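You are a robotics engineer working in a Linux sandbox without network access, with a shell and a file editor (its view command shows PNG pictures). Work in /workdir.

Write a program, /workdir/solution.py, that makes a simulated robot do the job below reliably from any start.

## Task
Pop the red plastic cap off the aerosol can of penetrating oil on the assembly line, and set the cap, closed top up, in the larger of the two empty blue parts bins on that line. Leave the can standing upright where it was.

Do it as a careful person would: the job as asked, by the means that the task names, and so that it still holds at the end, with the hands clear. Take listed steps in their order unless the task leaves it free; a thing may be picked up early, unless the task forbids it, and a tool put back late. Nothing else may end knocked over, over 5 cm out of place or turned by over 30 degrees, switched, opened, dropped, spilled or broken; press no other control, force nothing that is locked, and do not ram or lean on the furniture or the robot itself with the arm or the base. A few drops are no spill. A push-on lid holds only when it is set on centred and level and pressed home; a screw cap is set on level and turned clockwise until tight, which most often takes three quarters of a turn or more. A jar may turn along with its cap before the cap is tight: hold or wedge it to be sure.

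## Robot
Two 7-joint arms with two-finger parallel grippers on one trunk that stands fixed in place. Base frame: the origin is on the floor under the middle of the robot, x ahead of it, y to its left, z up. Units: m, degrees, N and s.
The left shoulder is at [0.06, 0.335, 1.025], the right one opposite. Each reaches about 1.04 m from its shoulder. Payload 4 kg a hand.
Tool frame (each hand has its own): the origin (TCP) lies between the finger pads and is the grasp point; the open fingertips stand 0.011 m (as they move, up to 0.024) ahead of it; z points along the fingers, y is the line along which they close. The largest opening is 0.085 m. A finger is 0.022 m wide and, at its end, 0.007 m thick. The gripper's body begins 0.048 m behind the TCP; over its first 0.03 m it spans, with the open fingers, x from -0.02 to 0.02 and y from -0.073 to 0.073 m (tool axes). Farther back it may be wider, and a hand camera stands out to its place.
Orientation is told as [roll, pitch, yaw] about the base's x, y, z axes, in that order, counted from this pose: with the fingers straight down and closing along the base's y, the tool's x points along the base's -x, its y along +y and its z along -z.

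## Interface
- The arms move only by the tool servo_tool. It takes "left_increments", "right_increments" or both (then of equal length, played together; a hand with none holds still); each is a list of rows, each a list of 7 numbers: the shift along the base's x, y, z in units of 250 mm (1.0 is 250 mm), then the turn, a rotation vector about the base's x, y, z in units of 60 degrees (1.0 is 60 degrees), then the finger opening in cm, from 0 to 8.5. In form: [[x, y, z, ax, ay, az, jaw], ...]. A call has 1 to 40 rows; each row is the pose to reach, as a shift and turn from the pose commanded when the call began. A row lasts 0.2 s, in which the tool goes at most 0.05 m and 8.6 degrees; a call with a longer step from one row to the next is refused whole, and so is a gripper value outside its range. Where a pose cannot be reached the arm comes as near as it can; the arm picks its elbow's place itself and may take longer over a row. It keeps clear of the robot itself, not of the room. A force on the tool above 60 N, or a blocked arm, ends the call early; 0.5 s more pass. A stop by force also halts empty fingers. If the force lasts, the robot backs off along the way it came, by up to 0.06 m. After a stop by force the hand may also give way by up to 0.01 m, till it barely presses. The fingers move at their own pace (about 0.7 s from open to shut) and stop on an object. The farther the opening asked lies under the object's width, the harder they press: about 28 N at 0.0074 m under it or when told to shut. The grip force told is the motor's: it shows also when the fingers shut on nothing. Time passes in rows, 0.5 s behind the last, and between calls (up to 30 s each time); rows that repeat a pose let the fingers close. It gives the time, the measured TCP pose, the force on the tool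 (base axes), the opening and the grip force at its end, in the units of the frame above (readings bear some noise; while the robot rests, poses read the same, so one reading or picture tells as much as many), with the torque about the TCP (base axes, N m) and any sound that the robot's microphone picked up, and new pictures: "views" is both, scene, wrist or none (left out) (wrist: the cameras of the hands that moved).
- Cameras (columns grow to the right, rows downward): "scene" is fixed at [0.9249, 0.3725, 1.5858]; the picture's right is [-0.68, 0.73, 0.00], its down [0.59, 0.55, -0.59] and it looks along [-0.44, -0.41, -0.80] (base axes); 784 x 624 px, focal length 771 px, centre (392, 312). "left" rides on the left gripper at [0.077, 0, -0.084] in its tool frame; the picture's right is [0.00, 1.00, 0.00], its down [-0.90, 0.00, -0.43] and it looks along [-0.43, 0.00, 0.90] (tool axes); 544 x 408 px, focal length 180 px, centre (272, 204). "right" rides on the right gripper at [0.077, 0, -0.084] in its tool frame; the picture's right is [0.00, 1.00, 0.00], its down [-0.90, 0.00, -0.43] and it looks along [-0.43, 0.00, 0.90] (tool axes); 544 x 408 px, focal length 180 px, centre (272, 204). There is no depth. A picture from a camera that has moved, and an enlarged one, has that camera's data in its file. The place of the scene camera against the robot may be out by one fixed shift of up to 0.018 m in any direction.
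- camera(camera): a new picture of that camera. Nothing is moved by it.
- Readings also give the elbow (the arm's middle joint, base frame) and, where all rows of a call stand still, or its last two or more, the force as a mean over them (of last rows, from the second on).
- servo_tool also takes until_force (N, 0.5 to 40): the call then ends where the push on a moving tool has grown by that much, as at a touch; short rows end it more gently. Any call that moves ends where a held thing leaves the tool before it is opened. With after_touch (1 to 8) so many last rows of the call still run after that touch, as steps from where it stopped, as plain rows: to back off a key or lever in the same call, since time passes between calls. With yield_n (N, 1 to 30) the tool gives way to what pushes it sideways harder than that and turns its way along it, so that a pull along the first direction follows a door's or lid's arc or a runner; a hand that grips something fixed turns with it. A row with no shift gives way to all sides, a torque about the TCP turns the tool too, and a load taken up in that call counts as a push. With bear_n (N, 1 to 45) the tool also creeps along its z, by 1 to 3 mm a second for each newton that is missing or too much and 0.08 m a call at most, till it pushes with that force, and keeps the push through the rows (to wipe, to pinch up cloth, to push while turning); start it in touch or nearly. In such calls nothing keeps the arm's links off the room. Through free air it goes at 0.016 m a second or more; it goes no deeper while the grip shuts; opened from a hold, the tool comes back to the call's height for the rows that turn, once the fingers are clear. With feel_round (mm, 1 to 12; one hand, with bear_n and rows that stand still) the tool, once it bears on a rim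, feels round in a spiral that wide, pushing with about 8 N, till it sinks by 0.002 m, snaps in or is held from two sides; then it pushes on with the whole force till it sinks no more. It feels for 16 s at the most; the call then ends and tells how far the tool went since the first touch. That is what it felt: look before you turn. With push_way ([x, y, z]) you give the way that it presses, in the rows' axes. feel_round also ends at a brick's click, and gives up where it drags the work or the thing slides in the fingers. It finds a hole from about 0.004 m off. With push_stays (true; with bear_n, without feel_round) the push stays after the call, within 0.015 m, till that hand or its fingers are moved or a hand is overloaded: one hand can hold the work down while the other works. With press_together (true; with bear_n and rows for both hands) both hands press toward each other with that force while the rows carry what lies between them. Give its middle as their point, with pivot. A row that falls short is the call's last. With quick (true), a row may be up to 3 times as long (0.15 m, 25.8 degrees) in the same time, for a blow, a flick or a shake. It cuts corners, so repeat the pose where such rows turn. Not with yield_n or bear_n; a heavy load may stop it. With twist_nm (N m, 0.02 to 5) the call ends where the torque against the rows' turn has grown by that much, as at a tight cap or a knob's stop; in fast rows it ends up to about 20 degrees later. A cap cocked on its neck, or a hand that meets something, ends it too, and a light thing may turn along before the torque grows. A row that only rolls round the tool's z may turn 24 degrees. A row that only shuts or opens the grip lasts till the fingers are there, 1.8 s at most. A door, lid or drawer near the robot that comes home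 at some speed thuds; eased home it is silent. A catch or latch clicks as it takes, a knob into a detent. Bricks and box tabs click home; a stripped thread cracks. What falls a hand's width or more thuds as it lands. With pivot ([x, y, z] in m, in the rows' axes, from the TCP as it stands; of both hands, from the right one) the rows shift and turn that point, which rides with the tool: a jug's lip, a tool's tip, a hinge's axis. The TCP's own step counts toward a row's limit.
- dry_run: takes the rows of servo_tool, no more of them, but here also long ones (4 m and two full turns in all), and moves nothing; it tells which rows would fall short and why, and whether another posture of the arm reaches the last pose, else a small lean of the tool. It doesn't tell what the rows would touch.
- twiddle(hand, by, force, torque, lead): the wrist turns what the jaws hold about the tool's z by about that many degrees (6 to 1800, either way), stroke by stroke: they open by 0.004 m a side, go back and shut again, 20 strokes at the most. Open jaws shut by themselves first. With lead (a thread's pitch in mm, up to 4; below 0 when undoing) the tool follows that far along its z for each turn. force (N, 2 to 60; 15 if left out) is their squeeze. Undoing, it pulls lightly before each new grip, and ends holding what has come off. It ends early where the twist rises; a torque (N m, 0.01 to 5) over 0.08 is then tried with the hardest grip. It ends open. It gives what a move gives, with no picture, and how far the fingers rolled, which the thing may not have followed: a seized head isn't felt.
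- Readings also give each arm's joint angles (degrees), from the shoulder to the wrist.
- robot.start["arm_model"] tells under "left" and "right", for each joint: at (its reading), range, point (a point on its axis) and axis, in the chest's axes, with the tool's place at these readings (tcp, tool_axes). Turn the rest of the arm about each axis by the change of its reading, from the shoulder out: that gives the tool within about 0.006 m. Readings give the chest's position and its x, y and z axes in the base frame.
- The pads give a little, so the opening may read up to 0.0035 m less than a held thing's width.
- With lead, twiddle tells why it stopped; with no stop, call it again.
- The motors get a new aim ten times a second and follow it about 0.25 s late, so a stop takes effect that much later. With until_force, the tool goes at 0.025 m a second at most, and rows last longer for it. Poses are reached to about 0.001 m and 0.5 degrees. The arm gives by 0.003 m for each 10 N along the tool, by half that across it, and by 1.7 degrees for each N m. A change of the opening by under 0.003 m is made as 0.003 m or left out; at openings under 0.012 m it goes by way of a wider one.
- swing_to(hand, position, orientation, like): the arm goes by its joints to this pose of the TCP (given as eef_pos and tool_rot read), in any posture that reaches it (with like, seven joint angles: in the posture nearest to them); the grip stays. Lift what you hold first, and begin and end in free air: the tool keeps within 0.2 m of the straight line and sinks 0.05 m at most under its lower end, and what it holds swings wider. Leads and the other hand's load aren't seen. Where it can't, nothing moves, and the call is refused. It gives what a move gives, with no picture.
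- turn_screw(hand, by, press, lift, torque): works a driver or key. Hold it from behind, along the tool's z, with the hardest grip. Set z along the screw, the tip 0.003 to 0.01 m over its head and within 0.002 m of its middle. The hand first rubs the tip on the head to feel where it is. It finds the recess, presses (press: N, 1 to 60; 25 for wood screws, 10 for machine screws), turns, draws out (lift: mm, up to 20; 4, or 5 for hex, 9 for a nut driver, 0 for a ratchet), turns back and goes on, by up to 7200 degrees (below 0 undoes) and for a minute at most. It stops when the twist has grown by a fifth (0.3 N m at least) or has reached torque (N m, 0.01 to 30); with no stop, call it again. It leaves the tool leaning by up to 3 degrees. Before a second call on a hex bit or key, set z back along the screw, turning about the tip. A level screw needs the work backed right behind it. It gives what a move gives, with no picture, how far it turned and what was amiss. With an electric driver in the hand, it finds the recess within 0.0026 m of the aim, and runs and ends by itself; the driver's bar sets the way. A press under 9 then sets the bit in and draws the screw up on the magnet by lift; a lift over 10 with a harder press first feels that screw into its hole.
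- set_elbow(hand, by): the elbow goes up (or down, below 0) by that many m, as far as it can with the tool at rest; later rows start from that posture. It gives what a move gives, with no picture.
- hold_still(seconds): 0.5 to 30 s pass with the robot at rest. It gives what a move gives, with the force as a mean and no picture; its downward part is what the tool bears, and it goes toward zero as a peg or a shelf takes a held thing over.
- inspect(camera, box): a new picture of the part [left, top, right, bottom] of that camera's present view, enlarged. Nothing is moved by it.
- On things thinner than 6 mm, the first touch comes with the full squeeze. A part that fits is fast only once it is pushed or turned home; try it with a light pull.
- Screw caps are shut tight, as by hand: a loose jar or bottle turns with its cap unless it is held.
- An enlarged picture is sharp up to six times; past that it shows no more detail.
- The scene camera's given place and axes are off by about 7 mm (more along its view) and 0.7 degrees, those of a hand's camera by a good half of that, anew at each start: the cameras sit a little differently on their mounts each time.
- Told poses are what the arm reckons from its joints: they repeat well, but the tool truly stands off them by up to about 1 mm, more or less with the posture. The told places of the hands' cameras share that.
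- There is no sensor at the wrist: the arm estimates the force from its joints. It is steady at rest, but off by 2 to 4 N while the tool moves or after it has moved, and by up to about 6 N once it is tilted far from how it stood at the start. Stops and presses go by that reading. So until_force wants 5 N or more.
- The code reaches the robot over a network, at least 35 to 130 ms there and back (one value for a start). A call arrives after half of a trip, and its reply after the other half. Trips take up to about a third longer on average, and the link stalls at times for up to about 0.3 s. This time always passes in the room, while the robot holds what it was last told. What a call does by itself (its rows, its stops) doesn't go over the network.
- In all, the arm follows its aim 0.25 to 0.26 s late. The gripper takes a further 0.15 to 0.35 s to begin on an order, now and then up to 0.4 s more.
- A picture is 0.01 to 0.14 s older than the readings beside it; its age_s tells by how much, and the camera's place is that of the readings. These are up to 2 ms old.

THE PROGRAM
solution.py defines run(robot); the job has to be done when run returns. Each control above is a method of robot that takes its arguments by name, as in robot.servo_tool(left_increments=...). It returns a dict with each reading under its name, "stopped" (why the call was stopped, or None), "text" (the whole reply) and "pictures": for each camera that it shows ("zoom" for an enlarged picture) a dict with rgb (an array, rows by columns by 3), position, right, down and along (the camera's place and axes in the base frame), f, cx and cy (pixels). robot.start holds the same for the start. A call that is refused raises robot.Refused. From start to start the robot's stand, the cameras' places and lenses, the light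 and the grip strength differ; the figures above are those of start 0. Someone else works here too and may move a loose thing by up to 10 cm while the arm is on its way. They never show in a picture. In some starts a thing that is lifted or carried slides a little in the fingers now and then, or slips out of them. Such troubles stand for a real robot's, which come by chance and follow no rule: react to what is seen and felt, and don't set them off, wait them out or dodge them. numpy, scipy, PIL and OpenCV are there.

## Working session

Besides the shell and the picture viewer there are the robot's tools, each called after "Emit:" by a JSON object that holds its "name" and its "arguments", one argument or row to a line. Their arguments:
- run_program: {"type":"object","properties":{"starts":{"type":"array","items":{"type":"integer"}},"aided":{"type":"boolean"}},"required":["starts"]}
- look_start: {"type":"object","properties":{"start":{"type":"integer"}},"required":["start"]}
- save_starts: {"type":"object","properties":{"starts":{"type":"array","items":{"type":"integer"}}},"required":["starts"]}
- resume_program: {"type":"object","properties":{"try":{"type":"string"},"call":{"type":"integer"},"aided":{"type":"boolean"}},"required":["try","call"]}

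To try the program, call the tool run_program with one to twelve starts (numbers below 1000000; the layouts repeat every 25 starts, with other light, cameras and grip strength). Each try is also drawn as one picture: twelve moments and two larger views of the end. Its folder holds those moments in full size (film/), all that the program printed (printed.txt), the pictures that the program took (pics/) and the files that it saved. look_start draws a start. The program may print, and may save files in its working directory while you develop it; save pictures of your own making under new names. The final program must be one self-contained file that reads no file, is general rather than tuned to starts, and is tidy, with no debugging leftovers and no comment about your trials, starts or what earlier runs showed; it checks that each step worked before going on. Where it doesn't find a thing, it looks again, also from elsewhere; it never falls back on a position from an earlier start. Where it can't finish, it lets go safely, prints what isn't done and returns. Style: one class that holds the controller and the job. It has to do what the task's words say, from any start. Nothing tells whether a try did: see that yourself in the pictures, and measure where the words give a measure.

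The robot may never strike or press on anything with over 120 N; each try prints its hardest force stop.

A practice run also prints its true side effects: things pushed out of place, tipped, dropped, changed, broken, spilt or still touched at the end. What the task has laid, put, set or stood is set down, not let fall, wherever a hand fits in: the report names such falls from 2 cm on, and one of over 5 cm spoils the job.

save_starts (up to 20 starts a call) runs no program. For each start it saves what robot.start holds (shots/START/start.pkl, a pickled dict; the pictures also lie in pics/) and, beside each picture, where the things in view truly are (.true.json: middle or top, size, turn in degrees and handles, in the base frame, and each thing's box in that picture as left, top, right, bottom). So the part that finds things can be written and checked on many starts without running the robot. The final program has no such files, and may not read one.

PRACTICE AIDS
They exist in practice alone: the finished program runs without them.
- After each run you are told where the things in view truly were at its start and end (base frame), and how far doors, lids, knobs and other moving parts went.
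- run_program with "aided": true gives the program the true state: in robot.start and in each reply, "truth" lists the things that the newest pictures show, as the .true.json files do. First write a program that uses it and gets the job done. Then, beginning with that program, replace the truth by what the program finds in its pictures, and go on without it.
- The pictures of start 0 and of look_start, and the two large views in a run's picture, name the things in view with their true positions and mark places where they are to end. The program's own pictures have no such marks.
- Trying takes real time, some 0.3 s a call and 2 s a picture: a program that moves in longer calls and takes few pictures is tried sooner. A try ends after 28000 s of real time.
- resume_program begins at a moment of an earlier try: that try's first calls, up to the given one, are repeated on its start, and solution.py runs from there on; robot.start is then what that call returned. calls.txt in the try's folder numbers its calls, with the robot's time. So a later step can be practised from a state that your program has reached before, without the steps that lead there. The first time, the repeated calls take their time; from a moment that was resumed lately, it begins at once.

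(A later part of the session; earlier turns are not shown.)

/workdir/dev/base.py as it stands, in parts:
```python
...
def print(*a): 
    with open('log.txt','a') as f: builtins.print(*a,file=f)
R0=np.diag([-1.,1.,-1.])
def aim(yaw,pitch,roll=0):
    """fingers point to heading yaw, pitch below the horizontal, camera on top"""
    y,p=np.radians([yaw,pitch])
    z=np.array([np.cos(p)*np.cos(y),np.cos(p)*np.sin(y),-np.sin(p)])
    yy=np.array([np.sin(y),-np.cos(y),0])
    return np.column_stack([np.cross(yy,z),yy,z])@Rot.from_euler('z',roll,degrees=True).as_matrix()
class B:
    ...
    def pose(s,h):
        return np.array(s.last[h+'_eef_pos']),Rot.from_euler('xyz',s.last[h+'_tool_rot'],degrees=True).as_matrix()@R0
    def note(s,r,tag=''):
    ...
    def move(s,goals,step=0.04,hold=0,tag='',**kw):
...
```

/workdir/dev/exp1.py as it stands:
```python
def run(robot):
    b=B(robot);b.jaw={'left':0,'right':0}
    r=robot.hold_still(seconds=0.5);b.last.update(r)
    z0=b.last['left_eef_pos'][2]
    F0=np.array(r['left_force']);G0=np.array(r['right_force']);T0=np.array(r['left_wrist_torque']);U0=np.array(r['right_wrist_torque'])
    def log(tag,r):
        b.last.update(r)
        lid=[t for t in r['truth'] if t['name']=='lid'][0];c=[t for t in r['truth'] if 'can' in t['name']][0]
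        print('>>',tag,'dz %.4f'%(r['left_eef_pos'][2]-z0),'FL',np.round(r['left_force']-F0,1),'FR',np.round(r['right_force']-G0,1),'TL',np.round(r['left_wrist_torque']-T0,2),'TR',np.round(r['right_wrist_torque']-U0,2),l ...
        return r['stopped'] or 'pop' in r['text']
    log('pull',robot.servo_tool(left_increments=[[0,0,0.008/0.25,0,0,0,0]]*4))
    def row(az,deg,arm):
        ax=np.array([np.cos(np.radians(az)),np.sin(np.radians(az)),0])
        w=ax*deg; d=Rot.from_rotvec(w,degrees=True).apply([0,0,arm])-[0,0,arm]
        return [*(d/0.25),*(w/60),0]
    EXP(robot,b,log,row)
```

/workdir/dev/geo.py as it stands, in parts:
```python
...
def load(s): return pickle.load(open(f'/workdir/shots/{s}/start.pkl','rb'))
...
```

```bash
cd /workdir; for s in 7 8; do echo START $s; grep -A4 -E '^\[(pull|rock|grip)\]' runs/015_start$s/log.txt | cut -c1-200 | tail -32; done; for s in 1 2 3 4 5 10 11 13 15 31; do echo $s $(grep popped runs/015_start$s/log.txt); done
```

```text
START 7
--
[grip] t=29.4 stop=None []
     L [0.9392, 0.0897, 0.9468] [0.0, 43.9, 164.1] F[-2.0, -2.2, 0.1] T[-0.07, 0.24, 0.24] w0.0651 g43.4 q[15.0, 65.8, 0.2, 29.2, -1.2, 41.1, 1.5]
     R [0.9401, 0.0901, 0.8306] [-0.1, 74.9, -142.2] F[1.9, -1.1, 0.1] T[-0.02, 0.2, -0.06] w0.0655 g43.5 q[7.7, 91.0, -53.5, 36.9, 50.0, -6.8, 9.6]
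        penetrating oil can [0.941, 0.09, 0.861] 0 -1.0 [0.066, 0.066, 0.162]
        lid [0.941, 0.09, 0.933] 0 -1.0 [0.066, 0.066, 0.046]
--
[pull] t=30.8 stop=None []
     L [0.9395, 0.0901, 0.948] [0.0, 43.8, 164.1] F[-0.7, -1.4, -5.5] T[-0.3, 0.09, 0.13] w0.0651 g43.7 q[15.0, 65.9, 0.2, 28.6, -1.2, 41.7, 1.5]
     R [0.9403, 0.0904, 0.8316] [-0.2, 74.8, -142.3] F[1.6, -0.7, 1.8] T[0.02, 0.28, -0.05] w0.0655 g44.0 q[7.8, 90.9, -53.5, 36.9, 49.9, -6.6, 9.6]
        penetrating oil can [0.941, 0.09, 0.862] 0 0.0 [0.066, 0.066, 0.162]
        lid [0.941, 0.09, 0.934] 0 0.0 [0.066, 0.066, 0.046]
[rock] t=32.2 stop=None []
     L [0.9401, 0.0919, 0.9474] [1.5, 43.8, 165.1] F[0.8, -3.2, -7.3] T[0.47, -0.23, 0.32] w0.0651 g43.4 q[14.3, 66.0, -0.8, 28.6, -1.9, 41.6, 2.1]
     R [0.9404, 0.0901, 0.8309] [1.8, 74.6, -140.4] F[-1.4, -0.5, 3.1] T[-0.66, 0.13, -0.05] w0.0655 g44.0 q[7.9, 90.7, -52.9, 36.8, 49.6, -6.4, 9.7]
        penetrating oil can [0.941, 0.091, 0.861] 1 -1.0 [0.066, 0.066, 0.162]
        lid [0.942, 0.092, 0.934] 1 -1.0 [0.066, 0.066, 0.046]
[rock] t=33.6 stop=None []
     L [0.9411, 0.0937, 0.948] [3.1, 43.8, 166.2] F[3.2, -1.4, -5.1] T[0.68, -0.23, 0.04] w0.0651 g43.5 q[13.6, 66.1, -1.6, 28.4, -2.6, 41.7, 2.7]
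     R [0.9405, 0.0895, 0.8314] [4.0, 74.5, -138.2] F[-2.4, -2.5, 4.0] T[-0.47, -0.01, 0.33] w0.0655 g43.8 q[8.0, 90.4, -52.2, 36.9, 49.2, -6.6, 9.9]
        penetrating oil can [0.942, 0.091, 0.862] 2 -1.0 [0.066, 0.066, 0.162]
        lid [0.943, 0.093, 0.934] 2 -1.0 [0.066, 0.066, 0.046]
[rock] t=35.0 stop=None []
     L [0.9424, 0.0959, 0.9485] [4.9, 43.9, 167.6] F[3.5, -0.8, -5.0] T[1.21, -0.34, 0.17] w0.0651 g43.5 q[12.8, 66.3, -2.5, 28.1, -3.4, 41.9, 3.1]
     R [0.941, 0.0894, 0.8321] [5.5, 74.3, -136.7] F[-2.9, -3.0, 4.0] T[-0.62, -0.15, 0.35] w0.0655 g43.7 q[8.1, 90.2, -51.6, 36.9, 48.9, -6.5, 10.1]
        penetrating oil can [0.942, 0.091, 0.863] 4 0.0 [0.066, 0.066, 0.162]
        lid [0.944, 0.095, 0.935] 4 -1.0 [0.066, 0.066, 0.046]
[rock] t=36.4 stop=None []
     L [0.9436, 0.0991, 0.949] [7.2, 44.0, 169.3] F[5.8, -0.2, -5.1] T[1.58, -0.33, 0.31] w0.0651 g43.2 q[11.8, 66.3, -3.8, 28.2, -4.4, 41.6, 3.8]
     R [0.941, 0.0899, 0.8327] [7.3, 74.5, -135.1] F[-4.7, -2.6, 3.7] T[-0.83, -0.42, 0.21] w0.0655 g43.6 q[8.3, 90.0, -50.5, 37.0, 48.0, -7.1, 10.2]
        penetrating oil can [0.943, 0.092, 0.863] 5 0.0 [0.066, 0.066, 0.162]
        lid [0.945, 0.098, 0.935] 5 -1.0 [0.066, 0.066, 0.046]
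START 8
--
[grip] t=31.2 stop=None []
     L [0.8892, 0.0899, 0.9464] [0.5, 44.0, 164.1] F[0.3, -3.8, 2.6] T[0.48, 0.34, 0.13] w0.0653 g28.4 q[15.5, 55.8, -1.0, 51.3, 0.4, 28.9, 0.1]
     R [0.8908, 0.0898, 0.8306] [0.8, 74.8, -141.1] F[-0.3, -1.2, 1.8] T[-0.19, 0.05, 0.24] w0.0656 g28.5 q[8.4, 81.4, -34.7, 55.3, 28.6, -21.1, 13.0]
        penetrating oil can [0.891, 0.09, 0.861] 0 -1.0 [0.066, 0.066, 0.162]
        lid [0.891, 0.09, 0.933] 0 -1.0 [0.066, 0.066, 0.046]
--
[pull] t=32.8 stop=None []
     L [0.8904, 0.0906, 0.9546] [0.4, 44.1, 164.1] F[3.3, -2.5, 0.1] T[0.56, 0.48, 0.06] w0.0653 g28.4 q[15.5, 55.5, -0.9, 50.5, 0.5, 29.8, 0.1]
     R [0.8901, 0.0892, 0.8282] [0.7, 74.8, -141.3] F[-0.8, -0.9, -0.3] T[0.07, -0.4, 0.13] w0.0656 g16.8 q[8.3, 81.6, -34.7, 55.4, 28.7, -21.3, 13.1]
        penetrating oil can [0.892, 0.09, 0.869] 0 0.0 [0.066, 0.066, 0.162]
        lid [0.892, 0.09, 0.941] 0 0.0 [0.066, 0.066, 0.046]
[rock] t=34.3 stop=None []
     L [0.8908, 0.0926, 0.955] [1.5, 44.1, 164.9] F[2.9, -1.4, 4.3] T[0.97, 0.44, 0.24] w0.0653 g29.0 q[14.7, 55.4, -1.8, 50.6, 0.0, 29.9, 0.6]
     R [0.89, 0.0894, 0.829] [2.3, 74.5, -139.7] F[-1.9, 0.1, 0.6] T[-0.2, -0.12, -0.16] w0.0656 g29.4 q[8.5, 81.2, -34.3, 55.5, 28.4, -21.0, 13.3]
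        penetrating oil can [0.892, 0.091, 0.87] 1 0.0 [0.066, 0.066, 0.162]
        lid [0.893, 0.092, 0.942] 1 0.0 [0.066, 0.066, 0.046]
[rock] t=35.7 stop=None []
     L [0.892, 0.0947, 0.9546] [3.4, 43.9, 166.2] F[3.6, -0.4, 2.8] T[1.35, -0.02, 0.12] w0.0653 g28.3 q[13.5, 55.7, -3.2, 50.0, -0.8, 30.4, 1.4]
     R [0.89, 0.0886, 0.8289] [3.8, 74.3, -138.1] F[-3.7, -1.0, 2.6] T[-0.98, -0.12, -0.07] w0.0656 g29.2 q[8.6, 81.1, -34.0, 55.6, 28.3, -21.0, 13.5]
        penetrating oil can [0.893, 0.091, 0.869] 2 -1.0 [0.066, 0.066, 0.162]
        lid [0.894, 0.094, 0.941] 2 -1.0 [0.066, 0.066, 0.046]
[rock] t=37.2 stop=None []
     L [0.8929, 0.0975, 0.9547] [5.8, 44.1, 168.1] F[5.3, 0.4, 2.5] T[1.43, 0.12, 0.19] w0.0653 g28.7 q[12.2, 55.7, -4.7, 50.4, -1.8, 29.8, 2.1]
     R [0.8895, 0.0884, 0.829] [5.1, 74.4, -136.8] F[-4.4, -3.7, 1.3] T[-0.74, -0.31, 0.07] w0.0656 g29.0 q[8.7, 81.0, -33.7, 55.8, 27.9, -21.3, 13.8]
        penetrating oil can [0.893, 0.092, 0.869] 4 0.0 [0.066, 0.066, 0.162]
        lid [0.895, 0.097, 0.941] 4 0.0 [0.066, 0.066, 0.046]
[rock] t=38.6 stop=None []
     L [0.8942, 0.0999, 0.9547] [7.8, 44.0, 169.9] F[6.6, -0.3, 4.7] T[1.86, 0.05, 0.3] w0.0653 g28.7 q[11.1, 56.0, -6.0, 50.1, -2.6, 30.0, 2.6]
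     R [0.8893, 0.0882, 0.8292] [6.0, 74.4, -136.1] F[-5.6, -4.1, 1.4] T[-0.92, -0.31, 0.23] w0.0656 g29.2 q[8.7, 80.9, -33.5, 56.0, 27.7, -21.6, 14.0]
        penetrating oil can [0.893, 0.093, 0.869] 5 0.0 [0.066, 0.066, 0.162]
        lid [0.896, 0.099, 0.941] 5 0.0 [0.066, 0.066, 0.046]
1 >> popped after 1 True
2 >> popped after 1 True
3 >> popped after 1 True
4 >> popped after 1 True
5 >> popped after 1 True
10 >> popped after 1 True
11 >> popped after 1 True
13 >> popped after 1 True
15 >> popped after 1 True
31 >> popped after 1 True
```

```bash
cd /workdir; cat dev/exp2.py; cat dev/mk.sh; for s in 2 3 5 11; do echo START $s; grep -A4 -E '^\[(pull|rock)\]' runs/015_start$s/log.txt | cut -c1-170 | grep -v penetr| tail -22; done
```

```text
def run(robot):
    b=B(robot)
    print('q0',robot.start['left_joint angles'],robot.start['right_joint angles'])
    b.unfold()
    get=lambda:np.array([t for t in b.last['truth'] if 'can' in t['name']][0]['centre'])
    can=get()
    RR=aim(38,15);pr=np.array([can[0],can[1],0.83])
    RL=aim(-16,46);pl=np.array([can[0],can[1],0.947])
    b.move({'right':(pr-0.12*RR[:,2],RR),'left':(pl-0.14*RL[:,2],RL)},tag='pre')
    if np.linalg.norm(get()-can)>0.003: print('>> MOVED',can,get());return
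    b.move({'right':(pr,RR)},step=0.015,hold=1,tag='in')
    b.jaw['right']=0
    b.move({'right':(None,None)},hold=5,tag='grip')
    if np.linalg.norm(get()-can)>0.003: print('>> MOVED',can,get());return
    b.move({'left':(pl,RL)},step=0.015,hold=1,tag='in')
    b.jaw['left']=0
    r=b.move({'left':(None,None)},hold=5,tag='grip')
    z0=b.last['left_eef_pos'][2]
    print('>> grip',r['left_grip_force'],r['left_joint angles'])
    F0=np.array(r['left_force']);G0=np.array(r['right_force']);T0=np.array(r['left_wrist_torque']);U0=np.array(r['right_wrist_torque'])
    def log(tag,r):
        b.last.update(r)
        lid=[t for t in r['truth'] if t['name']=='lid'][0];c=[t for t in r['truth'] if 'can' in t['name']][0]
        print('>>',tag,'dz %.4f'%(r['left_eef_pos'][2]-z0),'FL',np.round(r['left_force']-F0,1),'FR',np.round(r['right_force']-G0,1),'TL',np.round(r['left_wrist_torque']-T0,2),lid['tilt'],c['tilt'],r.get('heard'),r['stopped'])
        return r['stopped'] or 'pop' in r['text']
    def row(az,deg,arm):
        ax=np.array([np.cos(np.radians(az)),np.sin(np.radians(az)),0])
        w=ax*deg; d=Rot.from_rotvec(w,degrees=True).apply([0,0,arm])-[0,0,arm]
        return [*(d/0.25),*(w/60),0]
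    if log('pull',robot.servo_tool(left_increments=[[0,0,t*0.008/0.25,0,0,0,0] for t in (.25,.5,.75,1,1,1)])): return
    EXP(robot,b,log,row)
cd /workdir; cat dev/base.py dev/exp1.py > solution.py; cat >> solution.py <<E
def EXP(robot,b,log,row):
    for k in range(10):
        if log('az $1 %d'%(k+1),robot.servo_tool(left_increments=[row($1,t,0.037) for t in (1,1,1)])): return
E
START 2
[pull] t=34.4 stop=None []
     L [0.8907, 0.0902, 0.9503] [-0.5, 44.1, 163.4] F[-2.2, -1.9, -8.1] T[0.27, -0.53, 0.39] w0.0655 g40.0 q[15.7, 55.8, -1.1, 50.7, 1.8, 29.4, -0.8]
     R [0.8906, 0.0904, 0.8332] [-0.1, 75.5, -142.1] F[1.2, -3.3, 2.3] T[0.36, 0.22, 0.31] w0.0655 g40.6 q[8.4, 81.3, -34.5, 55.6, 29.0, -22.0, 12.4]
        lid [0.891, 0.09, 0.937] 0 0.0 [0.066, 0.066, 0.046]
[rock] t=35.9 stop=None ['heard: pop']
     L [0.8909, 0.091, 0.9548] [2.5, 44.0, 165.4] F[-2.3, -1.6, -0.8] T[0.36, -0.4, 0.41] w0.0655 g40.3 q[14.1, 55.7, -3.2, 50.2, 0.6, 30.2, 0.4]
     R [0.8896, 0.0902, 0.8292] [0.1, 75.1, -141.8] F[1.4, -4.9, -1.1] T[0.38, 0.18, 0.41] w0.0655 g41.1 q[8.5, 81.5, -34.5, 55.5, 29.0, -21.8, 12.4]
        lid [0.891, 0.091, 0.941] 2 0.0 [0.066, 0.066, 0.046]
START 3
[pull] t=31.9 stop=None []
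     L [0.8397, 0.0896, 0.9511] [-0.2, 44.2, 163.5] F[-0.9, -0.6, -9.2] T[-0.31, -0.54, -0.19] w0.0652 g30.7 q[17.1, 48.4, -0.6, 66.2, 3.4, 21.2, -3.5]
     R [0.8405, 0.0908, 0.8347] [1.0, 75.4, -140.9] F[-0.2, 1.6, 4.6] T[0.13, -0.1, -0.28] w0.0656 g30.8 q[10.0, 75.4, -28.0, 69.5, 20.6, -32.2, 14.5]
        lid [0.842, 0.091, 0.937] 0 -1.0 [0.066, 0.066, 0.046]
[rock] t=33.2 stop=None ['heard: pop']
     L [0.8404, 0.0909, 0.9555] [2.9, 44.0, 165.7] F[-0.7, 0.3, -1.2] T[-0.27, -0.07, -0.07] w0.0652 g30.3 q[14.8, 48.3, -3.3, 65.6, 2.2, 22.0, -2.3]
     R [0.84, 0.0891, 0.8301] [0.9, 75.4, -141.1] F[0.8, 0.3, -0.1] T[0.32, -0.36, -0.18] w0.0656 g30.9 q[9.9, 75.8, -28.0, 69.6, 20.7, -32.6, 14.5]
        lid [0.842, 0.091, 0.941] 2 -1.0 [0.066, 0.066, 0.046]
START 5
[pull] t=30.9 stop=None []
     L [0.8902, 0.0899, 0.9506] [0.2, 44.2, 164.0] F[0.5, 1.8, -6.9] T[-0.26, -0.28, -0.18] w0.0654 g31.9 q[15.0, 55.7, -2.5, 50.9, 3.2, 29.2, -1.7]
     R [0.8913, 0.0898, 0.8334] [-0.1, 75.2, -142.0] F[0.8, 3.6, 2.5] T[-0.09, -0.16, -0.15] w0.0657 g31.8 q[8.3, 81.3, -34.7, 55.4, 29.5, -21.4, 11.9]
        lid [0.892, 0.09, 0.936] 0 -1.0 [0.066, 0.066, 0.046]
[rock] t=32.2 stop=None ['heard: pop']
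     L [0.8907, 0.0907, 0.9549] [2.9, 44.0, 166.1] F[-0.1, 1.8, 0.4] T[-0.11, -0.07, 0.03] w0.0654 g31.5 q[13.7, 55.7, -4.2, 50.2, 2.1, 30.1, -1.0]
     R [0.8905, 0.0889, 0.8301] [-0.2, 74.9, -142.0] F[1.9, 1.3, -1.4] T[-0.04, -0.15, -0.01] w0.0657 g31.7 q[8.2, 81.5, -34.7, 55.4, 29.7, -21.2, 11.9]
        lid [0.892, 0.09, 0.941] 2 -1.0 [0.066, 0.066, 0.046]
START 11
[pull] t=32.9 stop=None []
     L [0.8897, 0.0902, 0.9507] [-0.1, 44.0, 164.0] F[2.5, -1.4, -7.0] T[0.23, -0.21, 0.13] w0.0655 g35.6 q[15.5, 55.7, -1.5, 50.8, 2.6, 29.5, -1.6]
     R [0.8902, 0.0902, 0.8335] [-1.5, 75.3, -143.6] F[-2.6, -3.8, 4.8] T[0.23, 0.25, 0.21] w0.0655 g35.7 q[8.6, 81.1, -34.1, 55.6, 28.7, -21.9, 11.7]
        lid [0.89, 0.09, 0.937] 0 0.0 [0.066, 0.066, 0.046]
[rock] t=34.3 stop=None ['heard: pop']
     L [0.8902, 0.0914, 0.9554] [2.8, 44.4, 165.9] F[2.2, -1.7, -0.1] T[0.14, 0.09, 0.04] w0.0655 g36.1 q[13.9, 55.4, -3.7, 51.0, 1.4, 29.2, -0.4]
     R [0.8896, 0.0904, 0.8293] [-0.7, 74.8, -142.7] F[-0.4, -2.9, 2.4] T[0.01, 0.43, 0.31] w0.0655 g35.1 q[8.7, 81.3, -34.0, 55.5, 28.7, -21.5, 11.8]
        lid [0.89, 0.091, 0.941] 2 0.0 [0.066, 0.066, 0.046]
```

```bash
cd /workdir; for d in 009_start7 010_start7 011_start7 012_start7 013_start7 014_start7 014_start1 014_start10 014_start12; do echo == $d; grep -h '^>>' runs/$d/log.txt runs/$d/printed.txt 2>/dev/null | cut -c1-170 | head -24; done
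```

```text
== 009_start7
>> pull dz 0.0002 FL [ 1.   0.1 -5.9] FR [-0.7 -1.2  3.4] TL [-0.11 -0.44 -0.08] TR [-0.2   0.32  0.21] [0.94, 0.091, 0.933] 0 [0.94, 0.091, 0.861] 0 None None
>> step 1 dz 0.0005 FL [-2.   0.2 -5.5] FR [0.5 0.4 0.2] TL [-0.71 -0.34  0.02] TR [ 0.49 -0.06 -0.16] [0.94, 0.09, 0.933] 0 [0.941, 0.09, 0.861] 0 None None
>> step 2 dz 0.0004 FL [-0.6 -1.6 -5.1] FR [1.7 0.2 2.7] TL [-0.98  0.16 -0.3 ] TR [ 0.61 -0.05  0.54] [0.94, 0.089, 0.933] 1 [0.941, 0.088, 0.861] 1 None None
>> step 3 dz 0.0007 FL [-1.4 -1.5 -5.9] FR [0.8 1.3 1.3] TL [-1.23  0.01  0.1 ] TR [ 0.83 -0.14 -0.11] [0.94, 0.087, 0.933] 1 [0.941, 0.087, 0.861] 1 None None
>> step 4 dz 0.0011 FL [-2.7 -2.8 -5.5] FR [3.  1.5 1.5] TL [-1.28  0.21  0.07] TR [ 1.03 -0.12  0.14] [0.939, 0.086, 0.934] 2 [0.941, 0.086, 0.862] 2 None None
>> step 5 dz 0.0014 FL [-4.7 -3.2 -5. ] FR [4.  3.1 2.3] TL [-1.44  0.14  0.02] TR [0.75 0.19 0.04] [0.939, 0.085, 0.934] 3 [0.942, 0.084, 0.862] 3 None None
>> step 6 dz 0.0018 FL [-5.6 -2.1 -4.5] FR [5.5 3.8 2.7] TL [-1.73  0.33 -0.11] TR [0.87 0.3  0.02] [0.939, 0.083, 0.934] 3 [0.943, 0.082, 0.862] 3 None None
>> step 7 dz 0.0022 FL [-6.3 -3.  -4.2] FR [6.9 4.8 3.3] TL [-1.68  0.5  -0.07] TR [ 0.9   0.5  -0.12] [0.938, 0.081, 0.935] 4 [0.943, 0.081, 0.863] 4 None None
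>> step 8 dz 0.0024 FL [-7.9 -4.  -3.7] FR [8.5 3.2 2.4] TL [-1.68  0.49 -0.1 ] TR [1.15 0.53 0.2 ] [0.937, 0.08, 0.935] 5 [0.943, 0.079, 0.863] 5 None None
>> step 9 dz 0.0027 FL [-9.6 -4.5 -4.5] FR [10.1  4.9  2.7] TL [-1.81  0.52 -0.14] TR [1.06 0.7  0.14] [0.937, 0.079, 0.935] 6 [0.944, 0.078, 0.864] 6 None None
>> step 10 dz 0.0033 FL [-11.5  -4.8  -4.1] FR [11.2  6.1  1.4] TL [-1.78  0.45 -0.14] TR [1.15 0.75 0.07] [0.936, 0.078, 0.936] 7 [0.944, 0.076, 0.864] 7 None None
>> step 11 dz 0.0047 FL [-9.9 -3.7 -4.7] FR [10.4  4.4  3. ] TL [-1.57  0.35 -0.26] TR [0.94 0.65 0.25] [0.935, 0.079, 0.936] 8 [0.944, 0.076, 0.864] 8 None None
>> step 12 dz 0.0055 FL [-8.  -2.1 -4.3] FR [8.  3.6 3.4] TL [-1.68  0.35 -0.46] TR [0.95 0.62 0.28] [0.935, 0.079, 0.936] 8 [0.944, 0.075, 0.865] 8 None None
>> step 13 dz 0.0065 FL [-9.8 -3.6 -3.5] FR [9.3 3.6 2.8] TL [-1.51  0.43 -0.47] TR [0.95 0.57 0.43] [0.934, 0.08, 0.936] 9 [0.944, 0.074, 0.865] 9 None None
>> step 14 dz 0.0160 FL [-0.2 -2.   2.2] FR [1.7 2.9 6.3] TL [ 0.02 -0.13  0.  ] TR [0.05 0.02 0.22] [0.936, 0.087, 0.945] 9 [0.942, 0.078, 0.866] 11 pop None
== 010_start7
>> pull dz 0.0002 FL [ 1.   0.1 -5.9] FR [-0.7 -1.2  3.4] TL [-0.11 -0.44 -0.08] TR [-0.2   0.32  0.21] [0.94, 0.091, 0.933] 0 [0.94, 0.091, 0.861] 0 None None
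>> hold dz 0.0001 FL [ 0.4  0.5 -4.1] FR [-0.3 -0.7  2.8] TL [-0.13 -0.05 -0.13] TR [-0.09 -0.04  0.1 ] [0.94, 0.09, 0.933] 0 [0.94, 0.091, 0.861] 0 None None
>> hold dz 0.0000 FL [ 1.2  0.8 -4.3] FR [ 0.2 -1.9  2.5] TL [-0.05 -0.01 -0.17] TR [-0.1  -0.08  0.42] [0.94, 0.091, 0.933] 0 [0.94, 0.091, 0.861] 0 None None
>> hold dz 0.0000 FL [ 0.6  0.9 -5.5] FR [ 0.9 -2.3  2.3] TL [-0.09 -0.11 -0.11] TR [-0.05 -0.1   0.52] [0.94, 0.091, 0.933] 0 [0.94, 0.091, 0.861] 0 None None
>> twist 5 dz 0.0001 FL [-1.   0.4 -5.5] FR [-0.7 -1.6  2. ] TL [-0.26 -0.01 -0.14] TR [ 0.07 -0.28  0.34] [0.94, 0.091, 0.933] 0 [0.94, 0.091, 0.861] 0 None None
>> twist 5 dz 0.0000 FL [ 0.8 -0.1 -4.4] FR [ 0.3 -0.9  0.4] TL [-0.34  0.13 -0.22] TR [ 0.28 -0.57  0.44] [0.94, 0.09, 0.933] 0 [0.94, 0.091, 0.861] 0 None None
>> twist 5 dz -0.0001 FL [-0.1 -0.6 -5.1] FR [-0.1 -0.7  3.1] TL [ 0.04 -0.29 -0.02] TR [-0.1  -0.18  0.28] [0.94, 0.09, 0.933] 0 [0.94, 0.091, 0.861] 0 None None
>> twist -10 dz 0.0001 FL [ 0.4 -0.3 -5.2] FR [0.2 1.  2.6] TL [-0.18  0.01  0.09] TR [-0.11 -0.4  -0.05] [0.94, 0.09, 0.933] 0 [0.94, 0.09, 0.861] 0 None None
>> twist -10 dz 0.0002 FL [-0.2 -0.7 -6.3] FR [1.3 0.6 1.9] TL [0.   0.1  0.03] TR [ 0.16 -0.37  0.04] [0.939, 0.091, 0.933] 1 [0.94, 0.09, 0.861] 0 None None
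>> twist -10 dz 0.0002 FL [-0.3 -0.5 -3.8] FR [ 0.5 -0.4  3. ] TL [-0.06 -0.07 -0.13] TR [-0.03 -0.14  0.13] [0.94, 0.09, 0.933] 0 [0.94, 0.09, 0.861] 0 None None
>> twist 10 dz 0.0003 FL [-2.  -1.1 -4. ] FR [1.1 0.2 4.5] TL [-0.11 -0.03 -0.39] TR [0.   0.15 0.43] [0.94, 0.09, 0.933] 0 [0.939, 0.09, 0.861] 0 None None
>> twist 5 dz 0.0002 FL [-0.7 -0.5 -5.3] FR [ 0.9 -0.4  4.7] TL [-0.18 -0.02 -0.31] TR [-0.02  0.08  0.42] [0.94, 0.09, 0.933] 0 [0.939, 0.09, 0.861] 0 None None
>> rock 4 dz 0.0010 FL [-3.1 -0.7 -4.5] FR [2.3 0.3 2.5] TL [-1.    0.35 -0.21] TR [ 0.82 -0.11  0.51] [0.939, 0.087, 0.934] 2 [0.939, 0.089, 0.862] 2 None None
>> rock -8 dz 0.0065 FL [ 0.7  0.  -1.1] FR [0.8 0.2 2. ] TL [ 0.07 -0.16  0.02] TR [-0.08 -0.27  0.26] [0.941, 0.092, 0.939] 4 [0.94, 0.09, 0.861] 0 pop None
== 011_start7
>> pull dz 0.0002 FL [ 1.   0.1 -5.9] FR [-0.7 -1.2  3.4] TL [-0.11 -0.44 -0.08] TR [-0.2   0.32  0.21] [0.94, 0.091, 0.933] 0 [0.94, 0.091, 0.861] 0 None None
>> az 164 1 dz 0.0194 FL [-0.2 -0.4  0.6] FR [-1.8 -1.4  1.9] TL [ 0.11 -0.13  0.02] TR [-0.05 -0.36 -0.04] [0.941, 0.089, 0.952] 1 [0.94, 0.09, 0.861] 0 pop None
== 012_start7
>> pull dz 0.0002 FL [ 1.   0.1 -5.9] FR [-0.7 -1.2  3.4] TL [-0.11 -0.44 -0.08] TR [-0.2   0.32  0.21] [0.94, 0.091, 0.933] 0 [0.94, 0.091, 0.861] 0 None None
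>> az 74 1 dz 0.0002 FL [ 1.9 -0.2 -5.8] FR [-1.3  0.5  4.2] TL [ 0.02 -0.21 -0.02] TR [-0.37 -0.09 -0.05] [0.941, 0.09, 0.933] 0 [0.94, 0.091, 0.861] 0 None None
>> az 74 2 dz 0.0002 FL [ 0.1 -0.1 -5.8] FR [-0.2 -0.2  3.1] TL [-0.18 -0.45 -0.12] TR [-0.21  0.02  0.01] [0.942, 0.09, 0.933] 1 [0.941, 0.09, 0.861] 0 None None
>> az 74 3 dz 0.0002 FL [-1.6  0.  -4.5] FR [ 2.  -0.1  3.8] TL [ 0.08 -0.29 -0.07] TR [-0.21 -0.07  0.21] [0.942, 0.09, 0.933] 1 [0.941, 0.09, 0.861] 1 None None
>> az 74 4 dz 0.0005 FL [-1.3  0.1 -4.1] FR [ 0.4 -0.8  3. ] TL [ 0.01 -0.41 -0.18] TR [-0.18  0.12  0.13] [0.942, 0.09, 0.933] 1 [0.941, 0.09, 0.861] 1 None None
>> az 74 5 dz 0.0003 FL [-1.3  1.1 -3.7] FR [ 1.4 -1.7  3.5] TL [ 0.09 -0.53  0.1 ] TR [0.04 0.08 0.11] [0.941, 0.09, 0.933] 1 [0.94, 0.09, 0.861] 0 None None
>> az 74 6 dz 0.0003 FL [-1.1  1.6 -3.8] FR [ 1.7 -1.6  3.5] TL [ 0.03 -0.22  0.  ] TR [ 0.06 -0.04  0.1 ] [0.941, 0.09, 0.933] 0 [0.94, 0.09, 0.861] 0 None None
>> az 74 7 dz 0.0002 FL [ 2.3 -0.3 -5.8] FR [-0.3 -1.5  4.2] TL [-0.02 -0.4   0.03] TR [-0.13 -0.02  0.11] [0.94, 0.091, 0.933] 0 [0.94, 0.091, 0.861] 0 None None
>> az 74 8 dz 0.0001 FL [ 1.5  1.5 -2.4] FR [-0.3 -2.4  4.1] TL [ 0.17 -0.32 -0.05] TR [-0.05 -0.27  0.29] [0.939, 0.092, 0.933] 0 [0.939, 0.092, 0.861] 0 None None
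>> az 74 9 dz 0.0000 FL [ 5.8  1.9 -4.4] FR [-4.7 -3.   5.4] TL [ 0.03 -0.48 -0.09] TR [-0.14 -0.25  0.15] [0.937, 0.092, 0.933] 0 [0.938, 0.092, 0.861] 0 None None
>> az 74 10 dz 0.0000 FL [ 6.7  1.1 -5.5] FR [-5.  -2.2  5.9] TL [ 0.09 -0.53 -0.04] TR [-0.1  -0.29  0.2 ] [0.936, 0.093, 0.933] 0 [0.936, 0.094, 0.861] 0 None None
== 013_start7
>> pull dz 0.0002 FL [ 1.   0.1 -5.9] FR [-0.7 -1.2  3.4] TL [-0.11 -0.44 -0.08] TR [-0.2   0.32  0.21] [0.94, 0.091, 0.933] 0 [0.94, 0.091, 0.861] 0 None None
>> az 254 1 dz 0.0002 FL [ 0.2 -0.6 -4. ] FR [0.  1.  3.6] TL [ 0.19  0.15 -0.03] TR [-0.46 -0.31  0.01] [0.939, 0.091, 0.933] 0 [0.94, 0.091, 0.861] 0 None None
>> az 254 2 dz 0.0002 FL [ 2.5 -0.9 -4.8] FR [-0.3  1.2  3. ] TL [ 0.04  0.43 -0.05] TR [-0.33 -0.74  0.06] [0.939, 0.091, 0.933] 1 [0.939, 0.091, 0.861] 1 None None
>> az 254 3 dz 0.0005 FL [ 3.1 -1.1 -5.5] FR [-1.3 -0.2  2.4] TL [-0.09  0.13 -0.04] TR [-0.22 -0.55  0.22] [0.938, 0.091, 0.933] 1 [0.939, 0.091, 0.861] 1 None None
>> az 254 4 dz 0.0007 FL [ 1.6 -0.7 -4.9] FR [-1.9  0.7  3. ] TL [ 0.11  0.12 -0.08] TR [-0.3  -0.47  0.09] [0.938, 0.091, 0.933] 1 [0.939, 0.091, 0.861] 1 None None
>> az 254 5 dz 0.0007 FL [ 3.3 -1.1 -4.3] FR [-2.4  0.8  3.2] TL [0.12 0.47 0.06] TR [-0.31 -0.86  0.03] [0.938, 0.091, 0.933] 1 [0.939, 0.091, 0.861] 1 None None
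>> az 254 6 dz 0.0006 FL [ 3.2 -1.3 -5.5] FR [-2.8  0.5  3.8] TL [0.13 0.28 0.06] TR [-0.43 -0.69 -0.03] [0.937, 0.091, 0.934] 1 [0.939, 0.091, 0.861] 1 None None
>> az 254 7 dz 0.0006 FL [ 3.2 -1.4 -7. ] FR [-2.5  0.2  3.3] TL [0.03 0.32 0.06] TR [-0.32 -0.86  0.05] [0.937, 0.091, 0.934] 2 [0.939, 0.091, 0.862] 1 None None
>> az 254 8 dz 0.0006 FL [ 2.5 -2.7 -6.8] FR [-2.5  0.7  3.8] TL [0.16 0.21 0.27] TR [-0.4  -0.67 -0.02] [0.937, 0.091, 0.934] 2 [0.939, 0.091, 0.862] 1 None None
>> az 254 9 dz 0.0004 FL [ 2.2 -2.7 -7.3] FR [-3.8  0.2  4.4] TL [0.14 0.08 0.22] TR [-0.4  -0.68  0.01] [0.936, 0.092, 0.934] 2 [0.938, 0.092, 0.862] 2 None None
>> az 254 10 dz 0.0007 FL [ 3.3 -1.9 -7.1] FR [-3.3  0.9  4.4] TL [0.06 0.28 0.08] TR [-0.46 -0.65  0.02] [0.936, 0.092, 0.934] 2 [0.938, 0.092, 0.862] 2 None None
== 014_start7
>> grip 43.4 [16.1, 65.8, 6.3, 29.1, -9.7, 41.3, 5.1]
>> pull dz 0.0002 FL [ 0.  -0.1 -5.4] FR [0.3 0.9 1.8] TL [-0.02 -0.22  0.07] 0 0 None None
>> az164 1 dz 0.0004 FL [-0.9  1.4 -5.1] FR [0.2 1.5 0. ] TL [ 0.   -0.46 -0.1 ] 1 1 None None
>> az164 2 dz 0.0082 FL [ 0.4  3.5 -0.5] FR [ 0.2 -2.7 -0.5] TL [ 0.02 -0.13 -0.14] 2 0 pop None
== 014_start1
>> grip 25.4 [16.1, 65.4, 5.0, 30.2, -7.2, 40.3, 4.1]
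>> pull dz 0.0005 FL [-1.3  2.6 -7. ] FR [1.3 1.5 0.8] TL [-0.16 -0.06 -0.18] 0 0 None None
>> az164 1 dz 0.0003 FL [-1.8  1.8 -6.5] FR [1.2 1.5 0.7] TL [-0.04 -0.19 -0.01] 1 1 None None
>> az164 2 dz 0.0054 FL [ 0.6  0.3 -0.4] FR [0.5 1.2 1.3] TL [0.19 0.37 0.18] 2 0 pop None
== 014_start10
>> grip 26.9 [13.9, 66.1, -4.9, 28.8, 4.6, 41.3, -0.3]
>> pull dz 0.0005 FL [ 0.8 -0.6 -7.3] FR [-1.3  0.7  1.6] TL [-0.09 -0.13  0.01] 0 0 None None
>> az164 1 dz 0.0003 FL [-0.2 -0.2 -6.4] FR [-1.7  0.4  1.9] TL [ 0.12 -0.21  0.05] 1 1 None None
>> az164 2 dz 0.0074 FL [-0.3  0.4 -1.8] FR [-1.1 -0.9  0.1] TL [-0.28  0.3  -0.03] 2 0 pop None
== 014_start12
>> grip 32.6 [19.1, 65.9, 18.9, 29.7, -23.7, 42.1, 9.2]
>> pull dz 0.0002 FL [ 2.5 -0.8 -5.2] FR [-2.2  0.1  1.4] TL [ 0.04 -0.09  0.08] 0 0 None None
>> az164 1 dz 0.0071 FL [ 3.7 -1.4 -0.2] FR [-4.  -2.5  1. ] TL [0.15 0.02 0.28] 1 0 pop None
```

```bash
cd /workdir; python3 -c "
import pickle,numpy as np
s=pickle.load(open('shots/7/start.pkl','rb'))
print(s.keys())
import pprint
pprint.pprint(s['arm_model'],width=200)
"; cat runs/015_start7/printed.txt | head -30; ls runs/015_start7
```

```text
dict_keys(['stopped', 'text', 'clock', 'left_eef_pos', 'left_tool_rot', 'left_force', 'left_wrist_torque', 'left_gripper_width', 'left_grip_force', 'left_joint angles', 'left_elbow', 'right_eef_pos', 'right_tool_rot', 'right_force', 'right_wrist_torque', 'right_gripper_width', 'right_grip_force', 'right_joint angles', 'right_elbow', 'chest position', 'chest axes', 'pictures', 'arm_model'])
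{'left': {'at': [14.65, 2.0, -16.44, 80.85, 0.54, 97.3, 148.98],
          'axis': [[0.0, 0.0, -1.0], [0.2528, 0.9675, 0.0], [0.0337, -0.0088, 0.9994], [0.5162, 0.8564, -0.0099], [0.8503, -0.5111, 0.1259], [0.5152, 0.8571, -0.0006], [-0.0013, 0.0001, -1.0]],
          'point': [[0.06, 0.33, -0.1284], [0.0614, 0.3352, 0.0], [0.0701, 0.3395, 0.2103], [0.0739, 0.3322, 0.4206], [0.2478, 0.2202, 0.4469], [0.3378, 0.1659, 0.4602], [0.3375, 0.1658, 0.2927]],
          'range': [[-175.0, 175.0], [-126.0, 126.0], [-175.0, 175.0], [2.0, 145.0], [-175.0, 175.0], [-117.0, 117.0], [-175.0, 175.0]],
          'slides': [False, False, False, False, False, False, False],
          'tcp': [0.3373, 0.1658, 0.1507],
          'tool_axes': [[-1.0, -0.0001, 0.0013], [-0.0001, 1.0, 0.0001], [-0.0013, 0.0001, -1.0]]},
 'right': {'at': [38.47, 10.8, 0.02, 75.41, 0.0, 93.79, 141.54],
           'axis': [[0.0, 0.0, 1.0], [-0.6221, 0.783, 0.0], [-0.1467, -0.1166, -0.9823], [-0.6218, 0.7832, -0.0001], [-0.7815, -0.6204, -0.0661], [-0.6218, 0.7832, 0.0], [0.0001, 0.0001, 1.0]],
           'point': [[0.06, -0.33, -0.1284],
                     [0.0633, -0.3342, 0.0],
                     [0.0982, -0.3147, 0.2067],
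                     [0.1251, -0.2852, 0.4133],
                     [0.284, -0.1509, 0.4271],
                     [0.3667, -0.085, 0.4341],
                     [0.3665, -0.0849, 0.2666]],
           'range': [[-175.0, 175.0], [-126.0, 126.0], [-175.0, 175.0], [2.0, 145.0], [-175.0, 175.0], [-117.0, 117.0], [-175.0, 175.0]],
           'slides': [False, False, False, False, False, False, False],
           'tcp': [0.3665, -0.0849, 0.1246],
           'tool_axes': [[-1.0, 0.0003, 0.0001], [0.0003, 1.0, -0.0001], [-0.0001, -0.0001, -1.0]]}}
a_survey_left.pkl
a_survey_right.pkl
b_pre_left.pkl
b_pre_right.pkl
c_near_right.pkl
calls.txt
d_at_right.pkl
e_near_left.pkl
f_at_left.pkl
film
film.png
g_grip_left.pkl
log.txt
pics
printed.txt
solution.py
```

```bash
cd /workdir; cat > dev/exp4.py <<'E'
def rpy(R): return Rot.from_matrix(R@R0).as_euler('xyz',degrees=True).tolist()
def run(robot):
    b=B(robot);seen={}
    def upd(r):
        for t in r['truth']: seen[t['name']+str(t.get('size',[0,0])[1] if 'bin' in t['name'] else '')]=t
    def shot(cam,name):
        r=robot.camera(camera=cam);upd(r)
        pickle.dump(dict(pic=r['pictures'][cam],truth=r['truth'],state={k:v for k,v in b.last.items() if k!='pictures'}),open(name+'.pkl','wb'))
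        print('>>',name,[(k[:9],seen[k]['centre'],seen[k]['tilt'],seen[k]['yaw']) for k in ('penetrating oil can','lid','parts bin0.24') if k in seen])
    for h,p,R in (('left',[0.64,0.28,1.08],aim(0,45)),('right',[0.64,-0.20,1.08],aim(15,45))):
        upd(b.note(robot.swing_to(hand=h,position=p,orientation=rpy(R),like=[10,15,0,100,0,20,0]),'swing'))
    shot('left','a_survey_left');shot('right','a_survey_right')
    def get():
        upd(b.last);return np.array(seen['penetrating oil can']['centre'])
    can=get();bin_=can+[0.06,0.319,0];c0=can.copy()
    RR=aim(38,15);pr=np.array([can[0],can[1],0.83])
    RL=aim(-16,46);pl=np.array([can[0],can[1],0.947])
    b.move({'right':(pr-0.14*RR[:,2],RR),'left':(pl-0.14*RL[:,2],RL)},tag='pre')
    shot('left','b_pre_left');shot('right','b_pre_right')
    can=get();pr[:2]=can[:2]
    b.move({'right':(pr-0.07*RR[:,2],RR)},step=0.02,tag='in')
    can=get();pr[:2]=can[:2]
    b.move({'right':(pr,RR)},step=0.015,tag='in')
    b.jaw['right']=0
    b.move({'right':(None,None)},hold=3,tag='grip')
    G0=np.array(b.last['right_force'])
    b.note(robot.servo_tool(right_increments=[[0,0,-t*0.006/0.25,0,0,0,0] for t in (.5,1,1,1)]),'press')
    print('>> press',np.round(b.last['right_force']-G0,1),b.last['right_eef_pos'])
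    can=get();pl[:2]=can[:2]
    if np.linalg.norm(can-c0)>0.005: print('>> MOVED',c0,can)
    b.move({'left':(pl,RL)},step=0.015,tag='in')
    b.jaw['left']=0
    r=b.move({'left':(None,None)},hold=3,tag='grip')
    F0=np.array(r['left_force']);T0=np.array(r['left_wrist_torque']);z0=r['left_eef_pos'][2]
    def log(tag,r):
        b.last.update(r);upd(r);lid=seen['lid'];c=seen['penetrating oil can']
        print('>>',tag,'dz %.4f'%(r['left_eef_pos'][2]-z0),'FL',np.round(r['left_force']-F0,1),'FR',np.round(r['right_force']-G0,1),'TL',np.round(r['left_wrist_torque']-T0,2),lid['tilt'],c['tilt'],c['centre'],r.get('heard'),r['stopped'])
        return 'pop' in r['text']
    def row(az,deg,arm):
        ax=np.array([np.cos(np.radians(az)),np.sin(np.radians(az)),0])
        w=ax*deg; d=Rot.from_rotvec(w,degrees=True).apply([0,0,arm])-[0,0,arm]
        return [*(d/0.25),*(w/60),0]
    def pop():
        for k in range(4):
            if log('pull%d'%k,robot.servo_tool(left_increments=[[0,0,t*0.003/0.25,0,0,0,0] for t in (.5,1,1,1)])): return 'pull%d'%k
        for a in (1,2,3,4,5):
            for sg in (1,-1):
                if log('rock%d'%(a*sg),robot.servo_tool(left_increments=[row(164,a*sg*t,0.037) for t in (.5,1,1,.5,0,0)])): return 'rock%d'%(a*sg)
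    how=pop()
    print('>> POP',how,c0[0],r['left_grip_force'])
    if not how: return
    b.move({'left':(pl+[0,0,0.05],RL)},step=0.015,tag='up')
    shot('left','h_up_left')
    RB=aim(4,46)
    b.move({'left':([bin_[0]-0.05,bin_[1]-0.06,0.99],RB)},step=0.025,tag='over')
    shot('left','i_over_left')
    if 'parts bin0.24' in seen: bin_=np.array(seen['parts bin0.24']['centre'])
    b.move({'left':([bin_[0],bin_[1],0.91],RB)},step=0.02,tag='above')
    shot('left','j_above_left')
    b.move({'left':([bin_[0]+0.002,bin_[1],0.835],RB)},step=0.015,tag='low')
    b.move({'left':([bin_[0]+0.002,bin_[1],0.81],RB)},step=0.003,tag='down',until_force=5)
    print('>> down',b.last['left_eef_pos'],b.last['left_force'],b.last['stopped'],b.last['left_gripper_width'])
    b.jaw['left']=8.5
    b.move({'left':(None,None)},hold=3,tag='open')
    p,_=b.pose('left')
    b.move({'left':(p+[-0.03,0,0.14],RB)},step=0.02,tag='away')
    b.note(robot.servo_tool(right_increments=[[0,0,t*0.006/0.25,0,0,0,0] for t in (.5,1)]),'unpress')
    b.jaw['right']=8.5
    b.move({'right':(None,None)},hold=3,tag='open')
    b.move({'right':(pr-0.14*RR[:,2],RR)},step=0.02,tag='away')
    shot('left','l_end_left');shot('right','l_end_right')
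E
cat dev/base.py dev/exp4.py > solution.py
```

```text
(no output)
```

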